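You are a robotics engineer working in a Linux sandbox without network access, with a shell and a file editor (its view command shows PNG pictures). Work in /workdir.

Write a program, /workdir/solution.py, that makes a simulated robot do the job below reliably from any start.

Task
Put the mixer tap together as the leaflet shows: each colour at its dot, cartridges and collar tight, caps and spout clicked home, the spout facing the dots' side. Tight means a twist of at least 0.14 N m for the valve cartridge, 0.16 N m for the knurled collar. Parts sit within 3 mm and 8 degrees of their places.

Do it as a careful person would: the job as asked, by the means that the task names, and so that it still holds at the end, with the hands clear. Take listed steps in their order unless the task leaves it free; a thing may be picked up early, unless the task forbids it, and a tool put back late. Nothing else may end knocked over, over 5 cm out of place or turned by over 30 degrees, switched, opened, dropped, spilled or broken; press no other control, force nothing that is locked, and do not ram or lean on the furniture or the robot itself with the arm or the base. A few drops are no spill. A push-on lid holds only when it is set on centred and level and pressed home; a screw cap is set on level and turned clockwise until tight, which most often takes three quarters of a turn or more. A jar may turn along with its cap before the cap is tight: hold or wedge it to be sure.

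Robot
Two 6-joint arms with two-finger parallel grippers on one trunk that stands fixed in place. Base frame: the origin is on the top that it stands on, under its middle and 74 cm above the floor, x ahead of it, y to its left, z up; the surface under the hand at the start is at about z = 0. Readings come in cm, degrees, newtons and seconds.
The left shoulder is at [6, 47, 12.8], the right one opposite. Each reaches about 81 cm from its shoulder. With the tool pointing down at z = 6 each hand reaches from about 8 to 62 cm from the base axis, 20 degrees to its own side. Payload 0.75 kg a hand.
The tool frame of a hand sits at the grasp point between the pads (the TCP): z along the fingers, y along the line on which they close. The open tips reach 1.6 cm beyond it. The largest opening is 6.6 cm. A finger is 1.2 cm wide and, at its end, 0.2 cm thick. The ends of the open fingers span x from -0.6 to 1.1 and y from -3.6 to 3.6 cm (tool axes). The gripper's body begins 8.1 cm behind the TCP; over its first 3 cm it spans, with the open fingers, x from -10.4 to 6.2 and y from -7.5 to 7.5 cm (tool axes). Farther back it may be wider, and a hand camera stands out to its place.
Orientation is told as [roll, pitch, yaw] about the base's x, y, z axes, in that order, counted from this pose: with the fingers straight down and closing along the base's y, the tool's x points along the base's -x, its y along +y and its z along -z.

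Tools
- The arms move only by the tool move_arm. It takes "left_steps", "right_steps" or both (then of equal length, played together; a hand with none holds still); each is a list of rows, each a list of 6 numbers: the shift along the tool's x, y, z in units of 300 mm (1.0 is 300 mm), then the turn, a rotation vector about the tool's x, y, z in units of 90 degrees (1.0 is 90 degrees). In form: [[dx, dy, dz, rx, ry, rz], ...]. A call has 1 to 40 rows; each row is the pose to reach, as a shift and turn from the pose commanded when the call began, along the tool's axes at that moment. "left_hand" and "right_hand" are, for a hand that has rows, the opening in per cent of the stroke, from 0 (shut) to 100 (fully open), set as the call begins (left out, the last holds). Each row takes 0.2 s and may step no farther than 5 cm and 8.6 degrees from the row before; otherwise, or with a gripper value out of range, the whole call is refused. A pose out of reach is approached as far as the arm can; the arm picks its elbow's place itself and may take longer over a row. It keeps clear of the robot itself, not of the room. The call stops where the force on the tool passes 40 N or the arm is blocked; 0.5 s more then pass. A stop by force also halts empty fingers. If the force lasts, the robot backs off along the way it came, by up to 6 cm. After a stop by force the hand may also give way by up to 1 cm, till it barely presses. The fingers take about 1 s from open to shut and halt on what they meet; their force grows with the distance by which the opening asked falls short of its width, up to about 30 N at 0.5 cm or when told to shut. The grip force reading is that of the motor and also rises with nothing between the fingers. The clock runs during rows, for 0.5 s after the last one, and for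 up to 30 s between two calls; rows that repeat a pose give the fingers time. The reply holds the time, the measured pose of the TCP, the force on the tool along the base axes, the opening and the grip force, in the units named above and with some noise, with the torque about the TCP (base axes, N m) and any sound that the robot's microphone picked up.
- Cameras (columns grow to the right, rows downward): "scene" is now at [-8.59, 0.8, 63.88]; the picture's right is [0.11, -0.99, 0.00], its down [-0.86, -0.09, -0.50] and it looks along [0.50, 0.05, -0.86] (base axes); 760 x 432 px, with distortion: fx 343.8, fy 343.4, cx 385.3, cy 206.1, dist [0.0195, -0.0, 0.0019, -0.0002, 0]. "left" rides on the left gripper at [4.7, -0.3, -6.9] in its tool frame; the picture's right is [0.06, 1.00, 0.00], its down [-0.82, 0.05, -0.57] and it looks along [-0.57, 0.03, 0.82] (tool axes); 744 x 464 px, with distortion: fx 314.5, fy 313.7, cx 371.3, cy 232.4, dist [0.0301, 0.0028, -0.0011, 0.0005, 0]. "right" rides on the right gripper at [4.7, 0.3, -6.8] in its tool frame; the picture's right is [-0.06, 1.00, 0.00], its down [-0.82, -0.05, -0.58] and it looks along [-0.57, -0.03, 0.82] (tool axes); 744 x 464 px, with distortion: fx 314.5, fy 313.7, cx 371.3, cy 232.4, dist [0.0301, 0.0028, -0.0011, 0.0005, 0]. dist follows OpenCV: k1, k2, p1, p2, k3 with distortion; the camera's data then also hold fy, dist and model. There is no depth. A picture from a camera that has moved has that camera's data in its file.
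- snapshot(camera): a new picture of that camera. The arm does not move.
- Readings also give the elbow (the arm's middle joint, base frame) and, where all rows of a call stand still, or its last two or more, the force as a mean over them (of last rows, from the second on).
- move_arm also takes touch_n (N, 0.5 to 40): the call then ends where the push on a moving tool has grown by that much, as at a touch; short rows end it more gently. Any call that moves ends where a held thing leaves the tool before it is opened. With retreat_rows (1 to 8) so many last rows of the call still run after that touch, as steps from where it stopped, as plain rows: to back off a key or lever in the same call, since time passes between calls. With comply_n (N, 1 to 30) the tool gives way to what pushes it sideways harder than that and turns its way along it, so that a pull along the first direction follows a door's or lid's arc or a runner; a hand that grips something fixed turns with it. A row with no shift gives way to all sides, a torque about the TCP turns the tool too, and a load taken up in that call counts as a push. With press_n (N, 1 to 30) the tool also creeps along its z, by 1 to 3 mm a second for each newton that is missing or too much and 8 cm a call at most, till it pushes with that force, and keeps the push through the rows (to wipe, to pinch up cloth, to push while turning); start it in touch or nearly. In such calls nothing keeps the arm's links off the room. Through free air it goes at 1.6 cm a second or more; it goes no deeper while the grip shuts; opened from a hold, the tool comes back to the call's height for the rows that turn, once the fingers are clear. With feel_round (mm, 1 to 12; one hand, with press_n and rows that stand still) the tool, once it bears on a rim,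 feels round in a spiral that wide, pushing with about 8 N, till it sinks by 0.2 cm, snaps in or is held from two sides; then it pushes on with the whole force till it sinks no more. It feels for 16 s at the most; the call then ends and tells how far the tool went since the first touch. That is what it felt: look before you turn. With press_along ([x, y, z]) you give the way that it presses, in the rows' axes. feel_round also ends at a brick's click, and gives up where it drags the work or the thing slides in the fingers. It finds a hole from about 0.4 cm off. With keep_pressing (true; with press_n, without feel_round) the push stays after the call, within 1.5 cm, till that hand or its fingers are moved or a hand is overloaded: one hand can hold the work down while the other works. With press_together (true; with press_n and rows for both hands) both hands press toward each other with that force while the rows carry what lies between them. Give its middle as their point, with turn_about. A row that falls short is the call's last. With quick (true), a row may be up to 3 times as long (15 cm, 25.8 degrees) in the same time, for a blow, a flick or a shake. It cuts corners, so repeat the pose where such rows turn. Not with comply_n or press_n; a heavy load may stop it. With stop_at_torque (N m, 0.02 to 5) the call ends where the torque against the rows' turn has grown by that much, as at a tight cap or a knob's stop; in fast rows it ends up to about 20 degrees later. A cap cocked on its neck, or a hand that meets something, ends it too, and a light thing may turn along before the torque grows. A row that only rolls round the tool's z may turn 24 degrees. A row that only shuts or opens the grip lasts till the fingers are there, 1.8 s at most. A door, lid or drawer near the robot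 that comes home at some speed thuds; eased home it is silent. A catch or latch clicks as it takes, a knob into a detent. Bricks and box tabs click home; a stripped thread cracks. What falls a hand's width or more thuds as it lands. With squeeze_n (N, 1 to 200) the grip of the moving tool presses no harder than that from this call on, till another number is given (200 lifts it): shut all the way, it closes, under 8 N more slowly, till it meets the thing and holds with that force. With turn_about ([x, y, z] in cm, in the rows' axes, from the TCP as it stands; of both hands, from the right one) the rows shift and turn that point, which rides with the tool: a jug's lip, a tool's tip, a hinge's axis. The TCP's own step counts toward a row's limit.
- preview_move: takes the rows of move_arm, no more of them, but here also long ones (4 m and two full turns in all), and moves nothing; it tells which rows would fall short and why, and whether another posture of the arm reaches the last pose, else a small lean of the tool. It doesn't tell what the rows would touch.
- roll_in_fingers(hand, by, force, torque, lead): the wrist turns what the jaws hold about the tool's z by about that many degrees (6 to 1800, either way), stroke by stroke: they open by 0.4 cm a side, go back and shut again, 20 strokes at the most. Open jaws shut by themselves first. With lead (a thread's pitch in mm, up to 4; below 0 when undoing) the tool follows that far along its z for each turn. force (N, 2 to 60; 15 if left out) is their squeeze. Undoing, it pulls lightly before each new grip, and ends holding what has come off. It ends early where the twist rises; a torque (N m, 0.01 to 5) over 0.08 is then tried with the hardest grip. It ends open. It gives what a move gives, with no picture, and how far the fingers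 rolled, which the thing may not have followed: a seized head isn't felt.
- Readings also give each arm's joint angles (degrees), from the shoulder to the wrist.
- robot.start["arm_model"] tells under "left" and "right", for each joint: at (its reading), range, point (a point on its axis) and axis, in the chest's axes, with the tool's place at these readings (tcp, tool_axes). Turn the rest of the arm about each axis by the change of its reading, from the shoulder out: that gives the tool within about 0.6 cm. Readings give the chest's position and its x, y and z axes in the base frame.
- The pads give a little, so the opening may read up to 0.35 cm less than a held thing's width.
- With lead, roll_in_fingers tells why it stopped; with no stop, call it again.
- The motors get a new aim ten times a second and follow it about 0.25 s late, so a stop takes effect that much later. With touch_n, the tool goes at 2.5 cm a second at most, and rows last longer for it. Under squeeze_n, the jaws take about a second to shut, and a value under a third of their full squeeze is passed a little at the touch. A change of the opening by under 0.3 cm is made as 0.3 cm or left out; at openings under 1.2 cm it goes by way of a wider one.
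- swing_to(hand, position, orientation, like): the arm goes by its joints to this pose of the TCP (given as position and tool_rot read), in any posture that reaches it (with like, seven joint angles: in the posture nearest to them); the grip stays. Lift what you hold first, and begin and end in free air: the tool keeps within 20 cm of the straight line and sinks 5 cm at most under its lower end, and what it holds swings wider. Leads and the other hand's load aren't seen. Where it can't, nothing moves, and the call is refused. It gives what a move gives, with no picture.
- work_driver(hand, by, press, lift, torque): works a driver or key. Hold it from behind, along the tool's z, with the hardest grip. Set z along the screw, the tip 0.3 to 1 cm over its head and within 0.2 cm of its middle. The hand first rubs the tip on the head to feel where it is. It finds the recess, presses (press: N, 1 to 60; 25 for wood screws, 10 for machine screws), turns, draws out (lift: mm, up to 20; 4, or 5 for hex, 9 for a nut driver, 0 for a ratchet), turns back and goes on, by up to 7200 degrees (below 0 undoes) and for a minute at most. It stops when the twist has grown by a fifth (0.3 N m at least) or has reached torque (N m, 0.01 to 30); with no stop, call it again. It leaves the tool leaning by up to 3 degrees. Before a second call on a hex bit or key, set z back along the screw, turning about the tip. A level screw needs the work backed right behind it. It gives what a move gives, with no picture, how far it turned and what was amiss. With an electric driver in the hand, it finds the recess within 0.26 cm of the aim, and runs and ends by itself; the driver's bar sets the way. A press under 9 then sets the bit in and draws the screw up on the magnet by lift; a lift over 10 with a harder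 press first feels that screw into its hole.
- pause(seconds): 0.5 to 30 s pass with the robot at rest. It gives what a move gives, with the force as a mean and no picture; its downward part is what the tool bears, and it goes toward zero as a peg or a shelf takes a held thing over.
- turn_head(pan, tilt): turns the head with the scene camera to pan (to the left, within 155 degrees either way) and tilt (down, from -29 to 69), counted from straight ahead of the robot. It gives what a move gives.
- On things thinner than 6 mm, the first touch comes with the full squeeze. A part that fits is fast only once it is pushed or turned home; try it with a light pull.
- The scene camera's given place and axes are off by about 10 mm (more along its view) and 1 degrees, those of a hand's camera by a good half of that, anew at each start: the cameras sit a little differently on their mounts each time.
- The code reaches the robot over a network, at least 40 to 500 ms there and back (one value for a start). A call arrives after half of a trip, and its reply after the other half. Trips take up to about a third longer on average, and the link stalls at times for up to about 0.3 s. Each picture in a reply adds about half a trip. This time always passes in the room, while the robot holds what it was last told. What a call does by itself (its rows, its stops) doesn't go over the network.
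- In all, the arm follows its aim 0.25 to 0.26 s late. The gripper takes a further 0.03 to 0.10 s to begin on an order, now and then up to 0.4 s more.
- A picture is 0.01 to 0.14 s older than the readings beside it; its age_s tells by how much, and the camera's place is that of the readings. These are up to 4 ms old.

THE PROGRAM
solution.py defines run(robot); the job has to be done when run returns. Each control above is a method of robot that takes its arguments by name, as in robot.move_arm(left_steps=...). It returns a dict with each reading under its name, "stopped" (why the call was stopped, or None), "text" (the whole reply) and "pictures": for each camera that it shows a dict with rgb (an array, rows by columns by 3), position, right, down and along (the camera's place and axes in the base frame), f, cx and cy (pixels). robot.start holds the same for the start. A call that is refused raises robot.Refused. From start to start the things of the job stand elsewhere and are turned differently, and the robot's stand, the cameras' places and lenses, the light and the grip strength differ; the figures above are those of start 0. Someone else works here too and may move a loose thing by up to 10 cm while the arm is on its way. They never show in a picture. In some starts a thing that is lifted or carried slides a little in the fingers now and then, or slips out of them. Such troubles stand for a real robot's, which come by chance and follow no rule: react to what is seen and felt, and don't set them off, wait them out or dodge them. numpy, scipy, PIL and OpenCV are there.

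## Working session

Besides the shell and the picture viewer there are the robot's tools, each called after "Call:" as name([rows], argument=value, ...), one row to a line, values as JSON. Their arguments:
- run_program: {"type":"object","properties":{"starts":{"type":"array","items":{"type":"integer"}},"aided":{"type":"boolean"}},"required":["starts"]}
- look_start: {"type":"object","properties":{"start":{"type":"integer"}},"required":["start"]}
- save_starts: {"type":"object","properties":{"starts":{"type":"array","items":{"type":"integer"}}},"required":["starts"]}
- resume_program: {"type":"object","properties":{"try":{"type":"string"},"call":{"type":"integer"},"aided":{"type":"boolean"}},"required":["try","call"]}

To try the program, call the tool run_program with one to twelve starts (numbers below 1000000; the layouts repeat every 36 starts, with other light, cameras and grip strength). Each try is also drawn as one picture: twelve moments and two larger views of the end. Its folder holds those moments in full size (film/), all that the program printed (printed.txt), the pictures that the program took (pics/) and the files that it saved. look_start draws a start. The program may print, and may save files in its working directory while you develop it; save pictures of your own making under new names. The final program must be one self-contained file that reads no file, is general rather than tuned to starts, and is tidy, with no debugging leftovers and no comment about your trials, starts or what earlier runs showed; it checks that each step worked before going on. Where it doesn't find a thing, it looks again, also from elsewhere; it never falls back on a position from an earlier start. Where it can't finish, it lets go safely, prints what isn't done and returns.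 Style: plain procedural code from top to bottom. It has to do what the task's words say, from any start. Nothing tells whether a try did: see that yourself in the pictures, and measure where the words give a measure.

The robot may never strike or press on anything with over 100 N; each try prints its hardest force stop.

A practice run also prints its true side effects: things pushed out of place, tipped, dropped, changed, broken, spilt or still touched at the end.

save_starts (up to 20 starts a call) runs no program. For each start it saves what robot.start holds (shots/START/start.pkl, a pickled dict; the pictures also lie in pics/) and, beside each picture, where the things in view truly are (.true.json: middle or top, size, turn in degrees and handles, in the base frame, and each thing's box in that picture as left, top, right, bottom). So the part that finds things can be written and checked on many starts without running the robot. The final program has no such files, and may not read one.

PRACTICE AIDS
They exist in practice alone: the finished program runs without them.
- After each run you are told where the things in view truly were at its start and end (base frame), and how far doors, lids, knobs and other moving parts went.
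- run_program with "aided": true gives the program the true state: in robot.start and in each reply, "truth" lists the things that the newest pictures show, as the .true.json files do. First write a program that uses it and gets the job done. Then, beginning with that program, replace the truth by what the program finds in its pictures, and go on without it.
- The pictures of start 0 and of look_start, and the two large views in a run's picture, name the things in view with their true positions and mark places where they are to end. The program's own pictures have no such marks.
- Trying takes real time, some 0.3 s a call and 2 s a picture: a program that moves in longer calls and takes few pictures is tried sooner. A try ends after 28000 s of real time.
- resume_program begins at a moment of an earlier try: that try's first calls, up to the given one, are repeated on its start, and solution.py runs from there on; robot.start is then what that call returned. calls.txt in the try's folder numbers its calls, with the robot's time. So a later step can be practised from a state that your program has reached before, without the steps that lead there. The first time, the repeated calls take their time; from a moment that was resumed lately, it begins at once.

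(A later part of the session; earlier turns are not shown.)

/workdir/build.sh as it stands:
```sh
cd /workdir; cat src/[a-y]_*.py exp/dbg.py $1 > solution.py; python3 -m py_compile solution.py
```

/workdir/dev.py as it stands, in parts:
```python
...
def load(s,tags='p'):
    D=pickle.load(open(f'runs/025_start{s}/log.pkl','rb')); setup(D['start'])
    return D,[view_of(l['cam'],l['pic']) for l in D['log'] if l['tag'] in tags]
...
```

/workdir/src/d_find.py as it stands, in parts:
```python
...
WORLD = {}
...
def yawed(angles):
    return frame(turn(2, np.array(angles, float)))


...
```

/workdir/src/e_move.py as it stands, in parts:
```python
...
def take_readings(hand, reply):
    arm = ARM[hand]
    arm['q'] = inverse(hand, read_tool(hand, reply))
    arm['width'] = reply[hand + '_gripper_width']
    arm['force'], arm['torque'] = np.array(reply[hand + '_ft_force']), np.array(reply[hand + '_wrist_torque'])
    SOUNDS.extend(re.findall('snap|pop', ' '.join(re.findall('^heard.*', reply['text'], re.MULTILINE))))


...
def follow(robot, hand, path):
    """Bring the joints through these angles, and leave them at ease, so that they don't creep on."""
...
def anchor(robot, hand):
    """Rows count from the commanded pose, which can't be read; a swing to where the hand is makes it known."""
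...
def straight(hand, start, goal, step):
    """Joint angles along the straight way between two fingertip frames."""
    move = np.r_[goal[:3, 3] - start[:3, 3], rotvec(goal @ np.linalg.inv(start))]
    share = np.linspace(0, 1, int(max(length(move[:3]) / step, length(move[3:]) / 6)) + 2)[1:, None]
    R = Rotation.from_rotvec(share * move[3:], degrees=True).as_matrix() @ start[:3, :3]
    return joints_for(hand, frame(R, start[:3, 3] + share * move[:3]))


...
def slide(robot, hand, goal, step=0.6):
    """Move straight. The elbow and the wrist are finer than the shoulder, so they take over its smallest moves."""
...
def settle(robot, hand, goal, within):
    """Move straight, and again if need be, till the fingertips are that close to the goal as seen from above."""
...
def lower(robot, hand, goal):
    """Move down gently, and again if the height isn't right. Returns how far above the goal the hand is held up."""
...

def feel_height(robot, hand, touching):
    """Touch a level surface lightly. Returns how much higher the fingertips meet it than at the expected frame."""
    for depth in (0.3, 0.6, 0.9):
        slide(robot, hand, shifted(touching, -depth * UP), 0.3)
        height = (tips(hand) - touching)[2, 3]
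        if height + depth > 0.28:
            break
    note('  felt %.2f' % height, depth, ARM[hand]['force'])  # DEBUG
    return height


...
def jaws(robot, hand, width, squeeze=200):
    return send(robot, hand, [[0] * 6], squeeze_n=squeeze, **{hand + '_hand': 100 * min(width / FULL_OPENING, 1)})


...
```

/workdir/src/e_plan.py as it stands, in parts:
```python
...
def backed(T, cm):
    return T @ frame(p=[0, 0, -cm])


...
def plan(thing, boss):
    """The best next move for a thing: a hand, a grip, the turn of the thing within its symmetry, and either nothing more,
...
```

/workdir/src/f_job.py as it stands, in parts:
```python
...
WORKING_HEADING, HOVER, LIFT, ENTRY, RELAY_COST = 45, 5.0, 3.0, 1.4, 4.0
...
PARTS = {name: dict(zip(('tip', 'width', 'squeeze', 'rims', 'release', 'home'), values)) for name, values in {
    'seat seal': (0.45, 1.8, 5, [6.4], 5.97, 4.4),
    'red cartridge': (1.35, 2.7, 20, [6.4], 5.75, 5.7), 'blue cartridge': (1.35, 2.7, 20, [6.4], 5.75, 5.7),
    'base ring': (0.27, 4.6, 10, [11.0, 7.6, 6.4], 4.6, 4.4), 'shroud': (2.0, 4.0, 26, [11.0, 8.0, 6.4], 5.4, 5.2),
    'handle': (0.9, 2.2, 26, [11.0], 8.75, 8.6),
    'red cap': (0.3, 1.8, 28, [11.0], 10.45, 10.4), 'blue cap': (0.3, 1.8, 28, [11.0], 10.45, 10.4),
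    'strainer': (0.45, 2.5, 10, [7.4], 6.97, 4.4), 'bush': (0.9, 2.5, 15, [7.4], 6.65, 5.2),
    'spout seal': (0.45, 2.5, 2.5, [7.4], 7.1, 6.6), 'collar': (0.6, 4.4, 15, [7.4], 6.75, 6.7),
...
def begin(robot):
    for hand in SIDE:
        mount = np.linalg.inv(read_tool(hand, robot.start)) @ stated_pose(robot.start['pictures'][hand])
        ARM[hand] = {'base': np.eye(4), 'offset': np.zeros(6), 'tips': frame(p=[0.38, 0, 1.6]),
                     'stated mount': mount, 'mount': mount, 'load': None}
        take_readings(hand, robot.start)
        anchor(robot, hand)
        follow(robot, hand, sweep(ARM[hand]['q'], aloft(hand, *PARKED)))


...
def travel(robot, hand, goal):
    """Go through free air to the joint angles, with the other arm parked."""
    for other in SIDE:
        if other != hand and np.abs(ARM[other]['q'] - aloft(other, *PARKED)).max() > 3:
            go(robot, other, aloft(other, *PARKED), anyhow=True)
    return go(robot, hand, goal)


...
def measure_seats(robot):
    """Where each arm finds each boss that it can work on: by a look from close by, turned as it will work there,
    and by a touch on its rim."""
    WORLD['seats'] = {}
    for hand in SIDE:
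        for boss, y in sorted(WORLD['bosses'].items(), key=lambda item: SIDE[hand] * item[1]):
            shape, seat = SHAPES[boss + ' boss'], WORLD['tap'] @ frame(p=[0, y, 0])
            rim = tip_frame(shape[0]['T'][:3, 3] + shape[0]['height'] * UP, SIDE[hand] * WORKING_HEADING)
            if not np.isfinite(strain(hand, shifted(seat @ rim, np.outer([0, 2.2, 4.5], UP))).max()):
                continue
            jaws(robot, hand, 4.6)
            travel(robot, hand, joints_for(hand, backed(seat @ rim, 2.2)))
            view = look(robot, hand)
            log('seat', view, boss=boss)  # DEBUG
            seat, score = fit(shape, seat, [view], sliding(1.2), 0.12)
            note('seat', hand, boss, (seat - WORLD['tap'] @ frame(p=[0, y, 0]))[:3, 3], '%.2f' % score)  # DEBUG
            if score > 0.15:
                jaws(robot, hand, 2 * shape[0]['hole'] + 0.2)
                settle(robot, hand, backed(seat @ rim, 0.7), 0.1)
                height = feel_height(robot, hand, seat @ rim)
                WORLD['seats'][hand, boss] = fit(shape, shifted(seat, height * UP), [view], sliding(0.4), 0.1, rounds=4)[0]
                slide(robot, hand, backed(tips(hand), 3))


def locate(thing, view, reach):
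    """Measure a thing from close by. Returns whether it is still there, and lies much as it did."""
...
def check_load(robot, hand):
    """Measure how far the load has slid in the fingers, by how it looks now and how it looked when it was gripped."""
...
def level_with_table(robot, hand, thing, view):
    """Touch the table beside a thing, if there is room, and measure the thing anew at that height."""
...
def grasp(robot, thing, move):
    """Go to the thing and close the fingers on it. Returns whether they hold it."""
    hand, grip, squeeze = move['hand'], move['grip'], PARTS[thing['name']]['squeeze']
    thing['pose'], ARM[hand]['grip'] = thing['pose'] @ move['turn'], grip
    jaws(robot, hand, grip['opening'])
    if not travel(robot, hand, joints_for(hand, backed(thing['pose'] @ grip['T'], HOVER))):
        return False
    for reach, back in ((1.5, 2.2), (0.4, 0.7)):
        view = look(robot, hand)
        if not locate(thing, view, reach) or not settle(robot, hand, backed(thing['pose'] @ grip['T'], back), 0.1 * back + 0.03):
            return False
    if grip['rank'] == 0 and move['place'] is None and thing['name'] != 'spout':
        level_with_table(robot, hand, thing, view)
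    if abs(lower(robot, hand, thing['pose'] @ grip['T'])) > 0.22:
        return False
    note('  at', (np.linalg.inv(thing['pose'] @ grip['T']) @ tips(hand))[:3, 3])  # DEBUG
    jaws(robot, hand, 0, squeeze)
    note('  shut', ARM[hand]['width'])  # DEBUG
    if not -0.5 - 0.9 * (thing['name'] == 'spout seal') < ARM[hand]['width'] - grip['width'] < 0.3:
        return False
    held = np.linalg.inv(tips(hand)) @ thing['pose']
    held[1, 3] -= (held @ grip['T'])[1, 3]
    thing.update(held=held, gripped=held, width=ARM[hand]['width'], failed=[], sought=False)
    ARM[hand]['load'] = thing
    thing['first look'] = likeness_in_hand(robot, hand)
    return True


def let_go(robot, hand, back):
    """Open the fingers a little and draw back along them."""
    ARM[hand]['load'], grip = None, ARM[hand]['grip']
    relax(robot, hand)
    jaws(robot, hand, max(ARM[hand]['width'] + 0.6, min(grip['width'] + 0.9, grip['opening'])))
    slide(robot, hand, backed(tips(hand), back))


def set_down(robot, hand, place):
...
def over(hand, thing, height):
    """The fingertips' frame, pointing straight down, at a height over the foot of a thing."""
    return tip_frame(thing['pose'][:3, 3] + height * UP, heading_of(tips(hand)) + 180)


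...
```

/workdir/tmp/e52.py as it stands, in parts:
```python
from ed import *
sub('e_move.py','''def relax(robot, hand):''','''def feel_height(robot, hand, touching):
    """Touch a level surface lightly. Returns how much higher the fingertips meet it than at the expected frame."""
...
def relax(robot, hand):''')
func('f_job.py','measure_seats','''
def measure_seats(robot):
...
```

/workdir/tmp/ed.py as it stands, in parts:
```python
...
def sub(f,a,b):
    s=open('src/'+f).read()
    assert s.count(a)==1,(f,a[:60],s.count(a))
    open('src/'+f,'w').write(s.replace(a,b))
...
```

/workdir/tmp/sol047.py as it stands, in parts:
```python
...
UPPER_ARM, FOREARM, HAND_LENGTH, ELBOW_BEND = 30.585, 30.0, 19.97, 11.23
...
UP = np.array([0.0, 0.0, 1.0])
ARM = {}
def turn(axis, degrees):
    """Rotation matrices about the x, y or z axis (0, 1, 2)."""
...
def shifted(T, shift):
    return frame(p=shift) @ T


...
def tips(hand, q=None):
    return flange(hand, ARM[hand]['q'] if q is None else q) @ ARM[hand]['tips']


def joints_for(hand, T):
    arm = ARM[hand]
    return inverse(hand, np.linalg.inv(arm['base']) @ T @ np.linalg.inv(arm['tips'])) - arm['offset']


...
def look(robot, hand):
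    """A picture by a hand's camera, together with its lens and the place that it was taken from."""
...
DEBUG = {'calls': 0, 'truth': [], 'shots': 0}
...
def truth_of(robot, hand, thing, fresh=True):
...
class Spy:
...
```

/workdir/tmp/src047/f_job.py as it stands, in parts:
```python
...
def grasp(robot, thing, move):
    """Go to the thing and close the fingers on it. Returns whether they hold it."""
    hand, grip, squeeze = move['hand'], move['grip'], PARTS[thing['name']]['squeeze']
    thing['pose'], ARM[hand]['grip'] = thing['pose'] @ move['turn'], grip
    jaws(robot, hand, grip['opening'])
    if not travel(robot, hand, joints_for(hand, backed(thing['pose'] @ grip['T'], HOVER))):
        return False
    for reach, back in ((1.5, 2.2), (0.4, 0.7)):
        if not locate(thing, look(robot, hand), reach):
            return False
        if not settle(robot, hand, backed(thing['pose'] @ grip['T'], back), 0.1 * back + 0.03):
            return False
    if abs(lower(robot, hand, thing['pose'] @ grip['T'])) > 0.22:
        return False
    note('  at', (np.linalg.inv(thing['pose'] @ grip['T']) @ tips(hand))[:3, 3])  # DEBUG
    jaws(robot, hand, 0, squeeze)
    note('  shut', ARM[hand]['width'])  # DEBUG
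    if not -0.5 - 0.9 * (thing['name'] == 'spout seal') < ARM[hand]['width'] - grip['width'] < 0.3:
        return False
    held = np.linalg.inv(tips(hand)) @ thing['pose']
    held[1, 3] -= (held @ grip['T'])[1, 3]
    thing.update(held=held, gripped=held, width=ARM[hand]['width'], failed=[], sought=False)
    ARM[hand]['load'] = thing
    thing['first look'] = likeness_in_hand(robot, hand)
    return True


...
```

```bash
cd /workdir; cat exp/dbg.py exp/res.py exp/short.py exp/wedge.py; cat tmp/ed.py; cat st.sh; cat an.py | head -60
```

```text
import pickle, time, os  # DEBUG
np.set_printoptions(precision=2, suppress=True, linewidth=220)
DEBUG = {'calls': 0, 'truth': [], 'shots': 0}
def note(*a):
    with open('notes.txt', 'a') as f: print(*a, file=f)
def log(tag, view, **more):
    with open('log.pkl', 'ab') as f:
        pickle.dump(dict(tag=tag, view=dict({k: x for k, x in view.items() if k not in ('edges', 'colours', 'clear')}, rgb=cv2.imencode('.jpg', view['rgb'], [1, 97, cv2.IMWRITE_JPEG_SAMPLING_FACTOR, cv2.IMWRITE_JPEG_SAMPLING_FACTOR_444])[1]),
                         tips=tips(view['hand'], view['q']), truth=DEBUG['truth'], calls=DEBUG['calls'], **more), f)
def describe(T):
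    return 'head %.0f pitch %.0f' % (np.degrees(np.arctan2(-T[0, 1], T[1, 1])), np.degrees(np.arctan2(T[2, 0], -T[2, 2])))
def truth_of(robot, hand, thing, fresh=True):
    if not DEBUG['aided']: return ''
    if fresh and DEBUG.get('fresh'): look(robot, hand)
    elif fresh: return ''
    key = thing['name'].split()[-1]; c = tips(hand)[:2, 3]
    T = [t for t in DEBUG['truth'] if t['name'].split()[-1] == key and ('seat' in t['name']) == ('seat' in thing['name'])]
    if not T: return 'unseen'
    t = min(T, key=lambda t: length(np.array(t['centre'][:2]) - c))
    return '%s tilt %s yaw %s' % (t['centre'], t['tilt'], t['yaw'])
def spy(robot, hand, tag, thing=None):
    load = thing or ARM[hand]['load']
    if not DEBUG['aided'] or not load or load['name'] != 'spout': return
    robot.snapshot(camera='scene'); P = load['pose'] if thing else tips(hand) @ load['held']
    note('   spy', tag, 'mid', carry(P, np.array([[4.1, 0, 7.85]]))[0], 'foot %.2f yaw %.0f' % (P[2, 3], heading_of(P) + 90), 'true', [(t['centre'], t['yaw'], t['tilt'], t['foot_top_z']) for t in DEBUG['truth'] if t['name'] == 'tap spout'][:1], ARM[hand]['force'], ARM[hand]['width'])
def checkpoint(robot, step):
    with open('state%d.pkl' % step, 'wb') as f:
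        pickle.dump(dict(arm={h: {k: x for k, x in ARM[h].items() if k != 'finger misfit'} for h in ARM}, world=WORLD, calls=DEBUG['calls']), f)
    pickle.dump(DEBUG.get('moves'), open('moves.pkl', 'wb'))
    note('== step', step, 'calls', DEBUG['calls'], 'cpu %.0f' % time.process_time())
class Spy:
    def __init__(s, robot): s.r, s.start, s.Refused = robot, robot.start, robot.Refused
    def __getattr__(s, n):
        def call(**k):
            r = getattr(s.r, n)(**k); DEBUG['calls'] += 1
            if n == 'snapshot': DEBUG['truth'] = r.get('truth', [])
            h = [l for l in r['text'].splitlines() if l.startswith('heard')]
            if h: note('  ', h, 'call', DEBUG['calls'])
            return r
        return call
plain_run = run
def run(robot):
    DEBUG['aided'] = 'truth' in robot.start
    plain_run(Spy(robot))
INJECT = 0
def inject(seat, load):
    rng = np.random.default_rng()
    if load['name'].split()[-1] in ('shroud', 'handle', 'cap') and rng.random() < INJECT:
        d = 0.25 * turn(2, rng.random() * 360)[:, 0]; note('  INJECT', d); return shifted(seat, d)
    return seat

import glob
def run(robot):
    DEBUG['aided'] = 'truth' in robot.start
    now = robot.start['time_s']
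    for d in sorted(glob.glob('/workdir/runs/0[3-9]*') + glob.glob('/workdir/runs/1*'))[::-1]:
        if not os.path.exists(d + '/calls.txt') or not os.path.exists(d + '/notes.txt'): continue
        T = {int(l.split()[0]): float(l.split()[1]) for l in open(d + '/calls.txt') if l[0].isdigit()}
        hit = [int(l.split()[2]) for l in open(d + '/notes.txt') if l.startswith('== step') and l.split()[2] != '99' and not (l.split()[2] == '0' and open(d + '/notes.txt').read(7) == 'resumed') and abs(T.get(int(l.split()[4]), -9) - now) < 0.7]
        if hit: break
    else: print('no state for', now); return
    S = pickle.load(open(d + '/state%d.pkl' % hit[0], 'rb')); ARM.update(S['arm']); WORLD.update(S['world']); DEBUG['calls'] = S['calls']
    robot = Spy(robot); note('resumed', d, hit)
    for thing in WORLD['things']: thing.pop('failed', None)
    checkpoint(robot, 0)
    work(robot, hit[0])

LEAFLET_FULL = LEAFLET
def work(robot, first):
    for step, (name, boss) in enumerate([('seat seal', 'red'), ('seat seal', 'blue'), ('strainer', 'middle'), ('bush', 'middle'), ('spout seal', 'middle')]):
        if not install(robot, name, boss): print('Not done', name, boss)
        checkpoint(robot, step + 1)

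def run(robot):
    DEBUG['aided'] = True
    S = pickle.load(open('/workdir/runs/047_start31/state2.pkl', 'rb')); ARM.update(S['arm']); WORLD.update(S['world'])
    robot = Spy(robot); hand = 'right'
    reply = robot.pause(seconds=0.5); take_readings(hand, reply); anchor(robot, hand)
    seal = [t for t in WORLD['things'] if t['name'] == 'seat seal' and t['pose'][1, 3] < -5][0]
    def tell(tag):
        look(robot, hand); print(tag, (tips(hand) - top)[:3, 3], ARM[hand]['force'], [(t['centre'], t['tilt'], t['yaw']) for t in DEBUG['truth'] if t['name'] == 'seat seal' and t['centre'][1] < -5])
    seal['pose'] = shifted(seal['pose'], (4.4 + .13 - seal['pose'][2, 3]) * UP); print(seal['pose'][:3, 3])
    top = over(hand, seal, 0.8); jaws(robot, hand, 0, 10); settle(robot, hand, backed(top, 1.8), 0.06); tell('start')
    slide(robot, hand, top, .3); tell('down')
    slide(robot, hand, backed(top, -.3), .3); tell('press')
    for a in (45, 45, -45, -45, -45, -45, 90):
        drive(robot, hand, [ARM[hand]['command'] + a * np.eye(6)[5]] * 2); tell('twist %d' % a)
    slide(robot, hand, backed(tips(hand), 3)); tell('up')
import sys
def sub(f,a,b):
    s=open('src/'+f).read()
    assert s.count(a)==1,(f,a[:60],s.count(a))
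    open('src/'+f,'w').write(s.replace(a,b))
def func(f,name,new):
    import re
    s=open('src/'+f).read(); m=re.search(r'^def %s\(.*?(?=^\n\n\S|\Z)'%name,s,re.S|re.M); assert m,name
    open('src/'+f,'w').write(s[:m.start()]+new.strip('\n')+'\n'+s[m.end():])
st () 
{ 
    awk -v a="== step $2 " -v b="== step" 'index($0,a)==1{f=1;next} f&&index($0,b)==1{exit} f' runs/$1/notes.txt | grep -v "route" | cut -c1-${3:-130}
}
import sys,glob,re,numpy as np
HOME={'seat seal':4.8,'red cartridge':8.1,'blue cartridge':8.1,'base ring':4.8,'shroud':6.9,'handle':9.4,'red cap':11.0,'blue cap':11.0,'strainer':4.8,'bush':5.9,'spout seal':7.0,'collar':7.1}
def vec(s): return [np.array(x.replace(',',' ').split(),float) for x in re.findall(r'\[([-\d., e]+)\]',s)]
for d in sorted(glob.glob(f'runs/{sys.argv[1]}*')):
    steps=open(d+'/notes.txt').read().split('== step'); o=[]
    for st in steps[1:]:
        L=st.splitlines(); n=int(L[0].split()[0]); names=[k for k in list(HOME)+['spout'] for l in L[1:2] if l.startswith(k)]
        if not names: continue
        name=names[0]; f=[]
        pecks=[l for l in L if re.match(r'  down \d',l) and np.abs(vec(l)[0]).max()>0]
        if pecks: f.append('pecks%d'%len(pecks))
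        for k in ('FAILED','STOP','found again','pop','thud','relay'): 
            if k in st and not (k=='relay' and st.count(k)<2): f.append(k+str(st.count(k)))
        for l in L:
            if l.startswith('  in hand') and np.abs(vec(l)[0]).max()>.2: f.append('shift%s'%vec(l)[0])
            if l.startswith('  screwed') and not 1000<int(l.split()[1])<1200: f.append('turned'+l.split()[1])
        if ('cap' in name or name=='spout') and 'snap' not in st: f.append('NOSNAP')
        P=[l for l in L if l.startswith('  placed') and vec(l)]
        if P and name in HOME:
            z=vec(P[-1])[0][2]; t=float(P[-1].split('tilt')[1].split()[0])
            if abs(z-HOME[name])>.12 or t>4: f.append('Z%.1f/t%d'%(z,t))
        if f: o.append('%d:%s %s'%(n,name[:2]+name[-3:],','.join(f)))
    print(d[5:],steps[-1].splitlines()[0],'|',' | '.join(o),'|',open(d+'/printed.txt').read()[-300:].strip())
```

```bash
cd /workdir; grep -n "tips" src/b_calib.py; st() { awk -v a="== step $2 " -v b="== step" 'index($0,a)==1{f=1;next} f&&index($0,b)==1{exit} f' runs/$1/notes.txt | grep -v "route" | cut -c1-${3:-130}; }; grep "^seat" runs/047_start31/notes.txt | head -8; st 047_start31 1; for d in runs/048*; do grep -A8 "^seat seal" $d/notes.txt | grep shut | tr '\n' ' '; done; echo; grep -l "tilt 3[0-9]" runs/048*/notes.txt
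```

```text
seat left red [ 0.03 -0.01  0.04] 0.76
seat right blue [-0.12 -0.04  0.32] 0.72
seat right middle [-0.01  0.   -0.11] 0.75
seat seal red left [44.64 39.26] cost 0.0 head -15 pitch 0 w 1.8 
seat seal blue right [ 24.16 -10.98] cost 0.0 head 60 pitch 0 w 1.8 
seat seal blue right [ 24.16 -10.98] cost 0.0 head 60 pitch 0 w 1.8 
  locate [0.03 0.   0.  ] 0.81
  locate [0.   0.02 0.  ] 0.80
  at [ 0.1  -0.04  0.11]
  shut 1.71
  in hand [0. 0. 0.] 1.01 w 1.71 
  down 6.04 [0. 0.] [0.03 0.03 0.08] [-0.06 -0.06  0.  ] [-2.4 -1.9 -1. ] 0.0
  last 
  placed 
  tamp [0.07 0.02 0.67] [-4.6 -5.7  5.3] 0.03 0.62 0.65 0.67
  in place 0.46 caught 0.55 [0.08 0.   0.84] 
  shut 1.71   shut 1.68   shut 1.62   shut 1.71   shut 1.69   shut 1.66   shut 1.72   shut 1.72   shut 1.67   shut 1.71   shut 1.71   shut 1.71   shut 1.71   shut 1.65   shut 1.71 
runs/048_start25/notes.txt
```

```bash
cd /workdir; cat > tmp/e53.py <<'EOF'
from ed import *
import re
s=open('src/f_job.py').read()
s=re.sub(r'def level_with_table\(.*?\n\n\n(?=def grasp)','',s,flags=re.S)
open('src/f_job.py','w').write(s)
sub('f_job.py',"""    if grip['rank'] == 0 and move['place'] is None and thing['name'] != 'spout':
        level_with_table(robot, hand, thing, view)
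""","")
sub('f_job.py',"""        view = look(robot, hand)
        if not locate(thing, view, reach) or not settle(robot, hand, backed(thing['pose'] @ grip['T'], back), 0.1 * back + 0.03):
            return False
""","""        if not locate(thing, look(robot, hand), reach):
            return False
        if not settle(robot, hand, backed(thing['pose'] @ grip['T'], back), 0.1 * back + 0.03):
            return False
""")
sub('f_job.py',"thing['pose'], ARM[hand]['grip'] = thing['pose'] @ move['turn'], grip","thing['pose'], ARM[hand]['grip'] = thing['pose'] @ move['turn'], grip")
sub('f_job.py',"[0.38, 0, 1.6]","[0.38, 0, 1.72]")
sub('f_job.py',"'strainer': (0.45, 2.5, 10, [7.4], 6.97, 4.4), 'bush': (0.9, 2.5, 15, [7.4], 6.65, 5.2),","'strainer': (0.4, 2.5, 24, [7.4], 7.0, 4.4), 'bush': (0.65, 2.5, 26, [7.4], 6.8, 5.2),")
sub('f_job.py',"'seat seal': (0.45, 1.8, 5, [6.4], 5.97, 4.4),","'seat seal': (0.42, 1.8, 5, [6.4], 5.98, 4.4),")
sub('e_move.py','''def feel_height(''','''def wriggle(robot, hand, goal, radius):
    """Move straight, while the wrist leads the fingertips round in small circles."""
    path = straight(hand, tips(hand), goal, 0.025)
    circles = turn(2, 50 * np.arange(len(path)))[:, :2, 0] / [np.sin(np.radians(path[0, 4])), 1]
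    path[:-1, 3:5] += np.degrees(radius / HAND_LENGTH) * circles[:-1]
    return follow(robot, hand, path)


def feel_height(''')
EOF
PYTHONPATH=tmp python3 tmp/e53.py
cat > exp/capture.py <<'EOF'

def work(robot, first):
    rng = np.random.default_rng(1)
    for name, boss in [('seat seal', 'blue'), ('bush', 'middle'), ('strainer', 'middle')]:
        thing = max([t for t in WORLD['things'] if t['name'] == name], key=lambda thing: (np.linalg.inv(WORLD['tap']) @ thing['pose'])[1, 3] * WORLD['bosses'][boss])
        trials = [(d, m) for d in [(0, 0), (.12, 0), (-.12, 0), (.2, 0), (-.2, 0), (.28, 0), (-.28, 0), (0, .24), (0, -.24)] for m in (0, .15)]
        hand = None
        for d, m in trials:
            for _ in range(5):
                if hand and ARM[hand]['load']: break
                move = plan(thing, boss); hand = move['hand']
                if not grasp(robot, thing, move): print('grasp failed'); let_go(robot, hand, 3); continue
                slide(robot, hand, shifted(tips(hand), LIFT * UP))
                if move['place'] is not None: set_down(robot, hand, move['place']); continue
                part, seat = PARTS[name], WORLD['seats'][hand, boss] @ yawed(move['angle'])
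                travel(robot, hand, joints_for(hand, shifted(seat, (part['rims'][0] + ENTRY) * UP) @ np.linalg.inv(thing['held'])))
            if not ARM[hand]['load']: break
            rim = part['rims'][0]
            at = lambda h, o=0: shifted(seat, h * UP + o) @ np.linalg.inv(thing['held'])
            slide(robot, hand, at(rim + 1.2)); check_load(robot, hand)
            o = at(0)[:3, :2] @ d * [1, 1, 0]
            release = part['release'] + max(part['tip'] - (at(0) - seat)[2, 3], 0); depth = max(rim - .55, release)
            settle(robot, hand, at(rim + .35, o), .05)
            if m:
                slide(robot, hand, at(rim + .15, o)); wriggle(robot, hand, at(depth, o), m)
            short = lower(robot, hand, at(depth, o))
            off = (np.linalg.inv(at(depth)) @ tips(hand))[:2, 3]
            look(robot, hand); T = truth_of(robot, hand, thing, False)
            print(name[:5], hand[0], d, m, 'short %.2f' % short, off, T.split('yaw')[0].split(',')[-1])
            slide(robot, hand, at(rim + 1.2)); look(robot, hand); T2 = truth_of(robot, hand, thing, False)
            if ARM[hand]['load'] and (T2 == 'unseen' or float(T2.split('tilt')[1].split()[0]) > 4.5 or abs(float(T2.split(']')[0].split(',')[-1]) - float(T.split(']')[0].split(',')[-1]) - (rim + 1.2 - depth - short)) > .15):
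                set_down(robot, hand, thing['pose'])
        if ARM[hand]['load']: set_down(robot, hand, thing['pose'])
EOF
sh build.sh exp/capture.py
```

```text
(no output)
```

Call:
run_program(starts=[25,31], aided=true)

```text
start 25: the program ran to its end; ended at 1815 s after 933 calls; force stops 0; side effects: none; picture: runs/050_start25/film.png
truly, at the start (base frame, cm): seat seal middle [13.4, 22.4, 0.4], turned 83.0 degrees; base ring middle [9.1, 0.8, 0.4], turned 44.0 degrees; valve shroud middle [50.7, 26.1, 1.7], turned -12.0 degrees; cross handle middle [10.3, 11.6, 0.8], turned 1.0 degrees; seat seal middle [10.6, -12.4, 0.4], turned 108.0 degrees; base ring middle [22.8, -38.7, 0.4], turned -149.0 degrees; valve shroud middle [34.4, -25.3, 1.7], turned 12.0 degrees; cross handle middle [17.6, -6.3, 0.8], turned 103.0 degrees; flow strainer middle [31.0, 17.1, 0.4], turned -108.0 degrees; spout bush middle [10.3, -19.1, 0.7], turned 167.0 degrees; spout seal middle [2.9, 24.7, 0.4], turned -75.0 degrees; valve cartridge middle [50.5, 18.2, 1.4], turned -57.0 degrees; index cap middle [23.5, -29.0, 0.6], turned 71.0 degrees; valve cartridge middle [44.1, 30.1, 1.4], turned -120.0 degrees; index cap middle [22.6, 12.6, 0.6], turned 37.0 degrees; knurled collar middle [21.1, 32.6, 0.9], turned 66.0 degrees
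truly, at the end (base frame, cm): seat seal middle [13.4, 22.4, 0.4], turned 83.0 degrees; base ring middle [9.1, 0.8, 0.4], turned 44.0 degrees; valve shroud middle [50.7, 26.1, 1.7], turned -12.0 degrees; cross handle middle [10.3, 11.6, 0.8], turned 1.0 degrees; seat seal middle [23.9, -23.5, 0.4], turned 150.0 degrees; base ring middle [22.8, -38.7, 0.4], turned -149.0 degrees; valve shroud middle [34.4, -25.3, 1.7], turned 12.0 degrees; cross handle middle [17.6, -6.3, 0.8], turned 103.0 degrees; flow strainer middle [32.9, 26.8, 0.4], turned -107.0 degrees; spout bush middle [10.3, -19.3, 0.7], turned 170.0 degrees; spout seal middle [2.9, 24.7, 0.4], turned -75.0 degrees; valve cartridge middle [50.5, 18.2, 1.4], turned -57.0 degrees; index cap middle [23.5, -29.0, 0.6], turned 71.0 degrees; valve cartridge middle [44.1, 30.1, 1.4], turned -120.0 degrees; index cap middle [22.6, 12.6, 0.6], turned 37.0 degrees; knurled collar middle [21.1, 32.6, 0.9], turned 66.0 degrees
seat  r (0, 0) 0 short 0.11 [ 0.01 -0.04]  6.7] tilt 0 
seat  r (0, 0) 0.15 short 0.07 [-0.08 -0.08]  6.8] tilt 2 
seat  r (0.12, 0) 0 short 0.07 [ 0.09 -0.04]  6.6] tilt 3 
seat  r (0.12, 0) 0.15 short -0.02 [0.16 0.01]  6.7] tilt 2 
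seat  r (-0.12, 0) 0 short -0.04 [-0.15 -0.  ]  6.7] tilt 3 
seat  r (-0.12, 0) 0.15 short 0.01 [-0.02 -0.06]  6.7] tilt 3 
seat  r (0.2, 0) 0 short 0.10 [ 0.21 -0.11]  6.7] tilt 10 
seat  r (0.2, 0) 0.15 short -0.04 [ 0.16 -0.01]  6.6] tilt 9 
seat  r (-0.2, 0) 0 short -0.00 [-0.11 -0.04]  6.7] tilt 1 
seat  r (-0.2, 0) 0.15 short 0.04 [-0.17 -0.05]  6.7] tilt 1 
seat  r (0.28, 0) 0 short -0.00 [ 0.18 -0.02]  6.6] tilt 9 
seat  r (0.28, 0) 0.15 short -0.01 [ 0.2  -0.12]  6.7] tilt 10 
seat  r (-0.28, 0) 0 short 0.05 [-0.21 -0.08]  6.6] tilt 1 
seat  r (-0.28, 0) 0.15 short -0.00 [-0.19  0.01]  6.6] tilt 0 
seat  r (0, 0.24) 0 short 0.03 [-0.05  0.16]  6.6] tilt 0 
seat  r (0, 0.24) 0.15 short 0.04 [-0.07  0.22]  6.6] tilt 1 
seat  r (0, -0.24) 0 short 0.08 [-0.04 -0.24]  6.7] tilt 0 
seat  r (0, -0.24) 0.15 short 0.03 [-0.01 -0.18]  6.6] tilt 1 
bush r (0, 0) 0 short -0.02 [-0. -0.]  7.8] tilt 0 
bush r (0, 0) 0.15 short 0.00 [ 0.03 -0.04]  7.7] tilt 0 
bush r (0.12, 0) 0 short 0.02 [-0.02 -0.04]  7.8] tilt 0 
bush r (0.12, 0) 0.15 short 0.11 [0.03 0.04]  7.8] tilt 0 
bush r (-0.12, 0) 0 short 0.09 [-0.02 -0.  ]  7.9] tilt 0 
bush r (-0.12, 0) 0.15 short 0.01 [-0.1  0. ]  7.7] tilt 0 
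bush r (0.2, 0) 0 short 0.27 [ 0.11 -0.01]  8.0] tilt 1 
bush r (0.2, 0) 0.15 short 0.07 [ 0.1  -0.04]  7.8] tilt 1 
bush r (-0.2, 0) 0 short -0.03 [-0.18 -0.03]  7.8] tilt 0 
bush r (-0.2, 0) 0.15 short 0.08 [-0.1   0.02]  7.7] tilt 0 
bush r (0.28, 0) 0 short 0.01 [ 0.03 -0.06]  7.8] tilt 1 
bush r (0.28, 0) 0.15 short 0.26 [ 0.08 -0.  ]  7.9] tilt 2 
bush r (-0.28, 0) 0 short 0.53 [-0.26  0.09]  8.2] tilt 1 
bush r (-0.28, 0) 0.15 short 0.07 [-0.12  0.02]  7.8] tilt 3 
bush r (0, 0.24) 0 short 0.43 [0.01 0.32]  8.1] tilt 3 
bush r (0, 0.24) 0.15 short 0.07 [-0.09  0.07]  7.8] tilt 3 
bush r (0, -0.24) 0 short 0.24 [ 0.01 -0.14]  8.1] tilt 0 
bush r (0, -0.24) 0.15 short 0.04 [-0.03 -0.08]  7.8] tilt 0 
grasp failed
grasp failed
grasp failed
grasp failed
grasp failed

start 31: the program ran to its end; ended at 1656 s after 983 calls; force stops 0; side effects: none; picture: runs/050_start31/film.png
truly, at the start (base frame, cm): seat seal middle [44.4, 39.9, 0.4], turned 88.0 degrees; base ring middle [14.3, 13.4, 0.4], turned -162.0 degrees; valve shroud middle [22.0, 15.3, 1.7], turned 15.0 degrees; cross handle middle [37.2, 20.8, 0.8], turned -151.0 degrees; seat seal middle [24.2, -10.6, 0.4], turned 112.0 degrees; base ring middle [26.4, -31.8, 0.4], turned 148.0 degrees; valve shroud middle [14.7, 1.1, 1.7], turned -109.0 degrees; cross handle middle [28.4, -22.4, 0.8], turned -83.0 degrees; flow strainer middle [28.2, 29.1, 0.4], turned -43.0 degrees; spout bush middle [12.2, -14.8, 0.7], turned -109.0 degrees; spout seal middle [43.3, -7.0, 0.4], turned 6.0 degrees; valve cartridge middle [48.9, 28.7, 1.4], turned 76.0 degrees; index cap middle [34.9, -20.1, 0.6], turned -96.0 degrees; valve cartridge middle [53.9, 32.0, 1.4], turned -62.0 degrees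; index cap middle [18.3, 23.2, 0.6], turned 48.0 degrees; knurled collar middle [36.2, 29.8, 0.9], turned 118.0 degrees
truly, at the end (base frame, cm): seat seal middle [44.4, 39.9, 0.4], turned 88.0 degrees; base ring middle [14.3, 13.4, 0.4], turned -162.0 degrees; valve shroud middle [22.0, 15.3, 1.7], turned 15.0 degrees; cross handle middle [37.2, 20.8, 0.8], turned -151.0 degrees; seat seal middle [22.7, -11.2, 0.4], turned 105.0 degrees; base ring middle [26.4, -31.8, 0.4], turned 148.0 degrees; valve shroud middle [14.7, 1.1, 1.7], turned -109.0 degrees; cross handle middle [28.4, -22.4, 0.8], turned -83.0 degrees; flow strainer middle [21.4, 2.5, 0.4], turned -63.0 degrees; spout bush middle [17.9, -19.3, 0.7], turned -102.0 degrees; valve cartridge middle [48.9, 28.7, 1.4], turned 76.0 degrees; index cap middle [34.9, -20.1, 0.6], turned -96.0 degrees; valve cartridge middle [53.9, 32.0, 1.4], turned -62.0 degrees; index cap middle [18.3, 23.2, 0.6], turned 48.0 degrees; knurled collar middle [36.2, 29.8, 0.9], turned 118.0 degrees; tap spout middle [45.0, -28.5, 7.7], turned 0.0 degrees
seat  r (0, 0) 0 short 0.01 [0.02 0.01]  6.5] tilt 1 
seat  r (0, 0) 0.15 short 0.02 [-0.03 -0.  ]  6.6] tilt 3 
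seat  r (0.12, 0) 0 short 0.04 [0.06 0.03]  6.6] tilt 3 
seat  r (0.12, 0) 0.15 short 0.00 [ 0.09 -0.01]  6.6] tilt 7 
seat  r (-0.12, 0) 0 short 0.11 [-0.18 -0.05]  6.5] tilt 1 
seat  r (-0.12, 0) 0.15 short 0.01 [-0.17 -0.01]  6.4] tilt 4 
seat  r (0.2, 0) 0 short 0.01 [ 0.07 -0.01]  6.5] tilt 15 
seat  r (0.2, 0) 0.15 short 0.04 [ 0.09 -0.02]  6.6] tilt 4 
seat  r (-0.2, 0) 0 short -0.01 [-0.03  0.03]  6.6] tilt 4 
seat  r (-0.2, 0) 0.15 short 0.01 [-0.15 -0.01]  6.5] tilt 1 
seat  r (0.28, 0) 0 short 0.09 [ 0.11 -0.05]  6.6] tilt 11 
seat  r (0.28, 0) 0.15 short 0.05 [ 0.21 -0.  ]  6.7] tilt 17 
seat  r (-0.28, 0) 0 short 0.02 [-0.16 -0.01]  6.6] tilt 11 
seat  r (-0.28, 0) 0.15 short -0.04 [-0.14  0.04]  6.4] tilt 1 
seat  r (0, 0.24) 0 short 0.07 [0.03 0.15]  6.7] tilt 6 
seat  r (0, 0.24) 0.15 short 0.03 [0.06 0.09]  6.6] tilt 5 
seat  r (0, -0.24) 0 short 0.01 [-0.01 -0.22]  6.5] tilt 0 
seat  r (0, -0.24) 0.15 short 0.04 [ 0.04 -0.16]  6.5] tilt 2 
grasp failed
grasp failed
grasp failed
grasp failed
grasp failed
strai r (0, 0) 0 short 0.02 [ 0.06 -0.03]  7.5] tilt 0 
strai r (0, 0) 0.15 short 0.09 [-0.02  0.02]  7.5] tilt 0 
strai r (0.12, 0) 0 short 0.06 [ 0.04 -0.03]  7.5] tilt 1 
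strai r (0.12, 0) 0.15 short 0.01 [ 0.03 -0.07]  7.4] tilt 7 
strai r (-0.12, 0) 0 short -0.01 [-0.04  0.02]  7.5] tilt 0 
strai r (-0.12, 0) 0.15 short 0.05 [-0.13 -0.02]  7.4] tilt 0 
strai r (0.2, 0) 0 short 0.08 [ 0.08 -0.03]  7.5] tilt 10 
strai r (0.2, 0) 0.15 short -0.05 [ 0.11 -0.04]  7.3] tilt 0 
strai r (-0.2, 0) 0 short -0.06 [-0.1  -0.04]  7.4] tilt 17 
strai r (-0.2, 0) 0.15 short 0.04 [-0.11 -0.03]  7.4] tilt 1 
strai r (0.28, 0) 0 short 0.05 [ 0.12 -0.03]  7.5] tilt 14 
strai r (0.28, 0) 0.15 short 0.21 [0.16 0.07]  7.7] tilt 3 
strai r (-0.28, 0) 0 short 0.04 [-0.25  0.02]  7.6] tilt 4 
strai r (-0.28, 0) 0.15 short 0.02 [-0.22  0.01]  7.4] tilt 1 
strai r (0, 0.24) 0 short 0.24 [-0.07  0.13]  7.7] tilt 3 
strai r (0, 0.24) 0.15 short 0.29 [0.04 0.32]  7.8] tilt 2 
strai r (0, -0.24) 0 short 0.05 [ 0.03 -0.12]  7.5] tilt 2 
strai r (0, -0.24) 0.15 short 0.03 [ 0.02 -0.13]  7.5] tilt 0
```

```bash
cd /workdir; tail -32 runs/050_start25/notes.txt | cut -c1-150; echo; grep -n "shut" runs/050_start31/notes.txt | tr '\n' ' '
```

```text
  route right 3 lack 0.0 gap 0.9 [9.14 6.   3.59]
  in hand [0. 0. 0.] 0.96 w 2.44 [10.6, -19.4, 3.7] tilt 3 yaw 168.0
  route right 3 lack 0.0 gap 2.0 [5.69 5.63 5.63]
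  locate [-0.05  0.05  0.  ] 0.87
  locate [ 0.   -0.02  0.  ] 0.83
  at [ 0.08 -0.03  0.05]
  shut 2.44
  route right 3 lack 0.0 gap 2.0 [6.   9.57 9.57]
  in hand [0.  0.  0.1] 0.97 w 2.44 [29.4, -2.0, 9.7] tilt 0 yaw -130.0
  route right 3 lack 0.0 gap 1.2 [9.63 6.   3.79]
  in hand [0. 0. 0.] 0.91 w 2.44 [10.6, -19.2, 3.8] tilt 0 yaw 169.0
  route right 3 lack 0.0 gap 2.0 [5.51 5.63 5.63]
  locate [-0.02 -0.07  0.  ] 0.87
  locate [0. 0. 0.] 0.83
  at [ 0.05  0.07 -0.07]
  shut 2.42
  route right 3 lack 0.0 gap 2.0 [6.   9.66 9.66]
  in hand [0.1 0.  0. ] 1.01 w 2.42 [29.4, -2.0, 9.7] tilt 1 yaw -130.0
  route right 3 lack 0.0 gap 1.2 [9.58 6.   3.77]
  in hand [0. 0. 0.] 0.85 w 2.42 [10.5, -19.2, 3.6] tilt 0 yaw 170.0
  route right 3 lack 0.0 gap 2.0 [ 5.85 22.   22.  ]
  route left 3 lack 0.0 gap 2.0 [22.   5.4  5.4]
  locate [0.03 0.   0.  ] 0.70
  locate [0.08 0.1  0.  ] 0.00
  route left 3 lack 0.0 gap 2.0 [5.8 5.4 5.4]
  locate [ 0.84 -1.35  0.  ] 0.00
  route left 3 lack 0.0 gap 2.0 [8.46 5.4  5.4 ]
  locate [ 0.84 -1.21  0.  ] 0.00
  route left 3 lack 0.0 gap 2.0 [8.45 5.4  5.4 ]
  locate [ 0.85 -0.48  0.  ] 0.00
  route left 3 lack 0.0 gap 2.0 [8.61 5.4  5.4 ]
  locate [1.08 1.22 0.  ] 0.00

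18:  shut 1.65 30:  shut 1.65 41:  shut 1.65 51:  shut 1.65 61:  shut 1.65 70:  shut 1.65 79:  shut 1.65 89:  shut 1.65 98:  shut 1.65 120:  shut 2.38 128:  shut 2.38 139:  shut 2.38 148:  shut 2.42 157:  shut 2.42 167:  shut 2.38 177:  shut 2.38 187:  shut 2.38 197:  shut 2.38 206:  shut 2.38 215:  shut 2.38 225:  shut 2.38 
```

```bash
cd /workdir; cat > exp/wedge.py <<'EOF'

def run(robot):
    DEBUG['aided'] = True
    S = pickle.load(open('/workdir/runs/047_start31/state2.pkl', 'rb')); ARM.update(S['arm']); WORLD.update(S['world'])
    robot = Spy(robot); hand = 'right'
    reply = robot.pause(seconds=0.5); take_readings(hand, reply); anchor(robot, hand)
    seal = [t for t in WORLD['things'] if t['name'] == 'seat seal' and t['pose'][1, 3] < -5][0]
    def tell(tag):
        look(robot, hand); T = [(t['centre'], t['tilt'], t['yaw']) for t in DEBUG['truth'] if t['name'] == 'seat seal' and t['centre'][1] < -5]
        print(tag, (tips(hand) - top)[:3, 3], ARM[hand]['force'], T); return T and T[0][1] < 10
    seal['pose'] = shifted(seal['pose'], (4.4 + .13 - seal['pose'][2, 3]) * UP + [.08, .03, 0])
    top = over(hand, seal, 0.75); jaws(robot, hand, 0, 10); settle(robot, hand, backed(top, 1.8), 0.06); tell('start')
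    for r in (.3, .45, .6):
        slide(robot, hand, backed(top, 1.2), .3)
        wriggle(robot, hand, backed(top, .3), r); tell('wriggle %.2f' % r)
        lower(robot, hand, top); tell('lower')
        slide(robot, hand, backed(top, 1.8))
        if tell('up'): break
EOF
sh build.sh exp/wedge.py
```

```text
(no output)
```

Call:
resume_program(try="047_start31", call=133, aided=true)

```text
start 31: the program ran to its end; ended at 334 s after 27 calls; force stops 0; side effects: none; picture: runs/051_start31/film.png
truly, at the start (base frame, cm): seat seal middle [44.4, 39.9, 0.4], turned 88.0 degrees; base ring middle [14.3, 13.4, 0.4], turned -162.0 degrees; valve shroud middle [22.0, 15.3, 1.7], turned 15.0 degrees; cross handle middle [37.2, 20.8, 0.8], turned -151.0 degrees; seat seal middle [24.2, -10.6, 0.4], turned 112.0 degrees; base ring middle [26.4, -31.8, 0.4], turned 148.0 degrees; valve shroud middle [14.7, 1.1, 1.7], turned -109.0 degrees; cross handle middle [28.4, -22.4, 0.8], turned -83.0 degrees; flow strainer middle [28.2, 29.1, 0.4], turned -43.0 degrees; spout bush middle [12.2, -14.8, 0.7], turned -109.0 degrees; spout seal middle [43.3, -7.0, 0.4], turned 6.0 degrees; valve cartridge middle [48.9, 28.7, 1.4], turned 76.0 degrees; index cap middle [34.9, -20.1, 0.6], turned -96.0 degrees; valve cartridge middle [53.9, 32.0, 1.4], turned -62.0 degrees; index cap middle [18.3, 23.2, 0.6], turned 48.0 degrees; knurled collar middle [36.2, 29.8, 0.9], turned 118.0 degrees
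truly, at the end (base frame, cm): base ring middle [14.3, 13.4, 0.4], turned -162.0 degrees; valve shroud middle [22.0, 15.3, 1.7], turned 15.0 degrees; cross handle middle [37.2, 20.8, 0.8], turned -151.0 degrees; seat seal middle [34.7, -9.4, 5.3], turned 111.0 degrees; base ring middle [26.4, -31.8, 0.4], turned 148.0 degrees; valve shroud middle [14.7, 1.1, 1.7], turned -109.0 degrees; cross handle middle [28.4, -22.4, 0.8], turned -83.0 degrees; flow strainer middle [28.2, 29.1, 0.4], turned -43.0 degrees; spout bush middle [12.2, -14.8, 0.7], turned -109.0 degrees; valve cartridge middle [48.9, 28.7, 1.4], turned 76.0 degrees; index cap middle [34.9, -20.1, 0.6], turned -96.0 degrees; valve cartridge middle [53.9, 32.0, 1.4], turned -62.0 degrees; index cap middle [18.3, 23.2, 0.6], turned 48.0 degrees; knurled collar middle [36.2, 29.8, 0.9], turned 118.0 degrees; tap spout middle [45.0, -28.5, 7.7], turned 0.0 degrees; mixer tap leaflet middle [58.8, -11.5, 13.3], turned -93.0 degrees
start [-0.09 -0.02  1.71] [-1.9 -2.4 -2. ] [([34.6, -9.4, 5.3], 89, 113.0)]
wriggle 0.30 [0.14 0.   0.87] [0.5 0.1 6.5] [([34.6, -9.4, 5.2], 90, 113.0)]
lower [0.13 0.01 0.82] [-0.9 -2.5 10. ] [([34.6, -9.4, 5.2], 90, 113.0)]
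up [ 0.03 -0.03  1.73] [-0.8 -0.8 -2.6] [([34.6, -9.4, 5.3], 90, 113.0)]
wriggle 0.45 [0.07 0.05 0.88] [3.2 4.  7.2] [([34.6, -9.4, 5.2], 90, 118.0)]
lower [0.05 0.06 0.84] [-1.5 -2.6  9.5] [([34.6, -9.4, 5.2], 90, 117.0)]
up [-0.01 -0.03  1.63] [ 2.3  3.  -0.7] [([34.6, -9.4, 5.3], 90, 118.0)]
wriggle 0.60 [0.2  0.15 0.87] [2.4 2.6 6.6] [([34.6, -9.4, 5.2], 88, 111.0)]
lower [0.23 0.17 0.85] [1.2 0.6 8. ] [([34.7, -9.4, 5.2], 90, 110.0)]
up [-0.01 -0.04  1.83] [-1.4 -2.  -0.8] [([34.7, -9.4, 5.3], 90, 111.0)]
```

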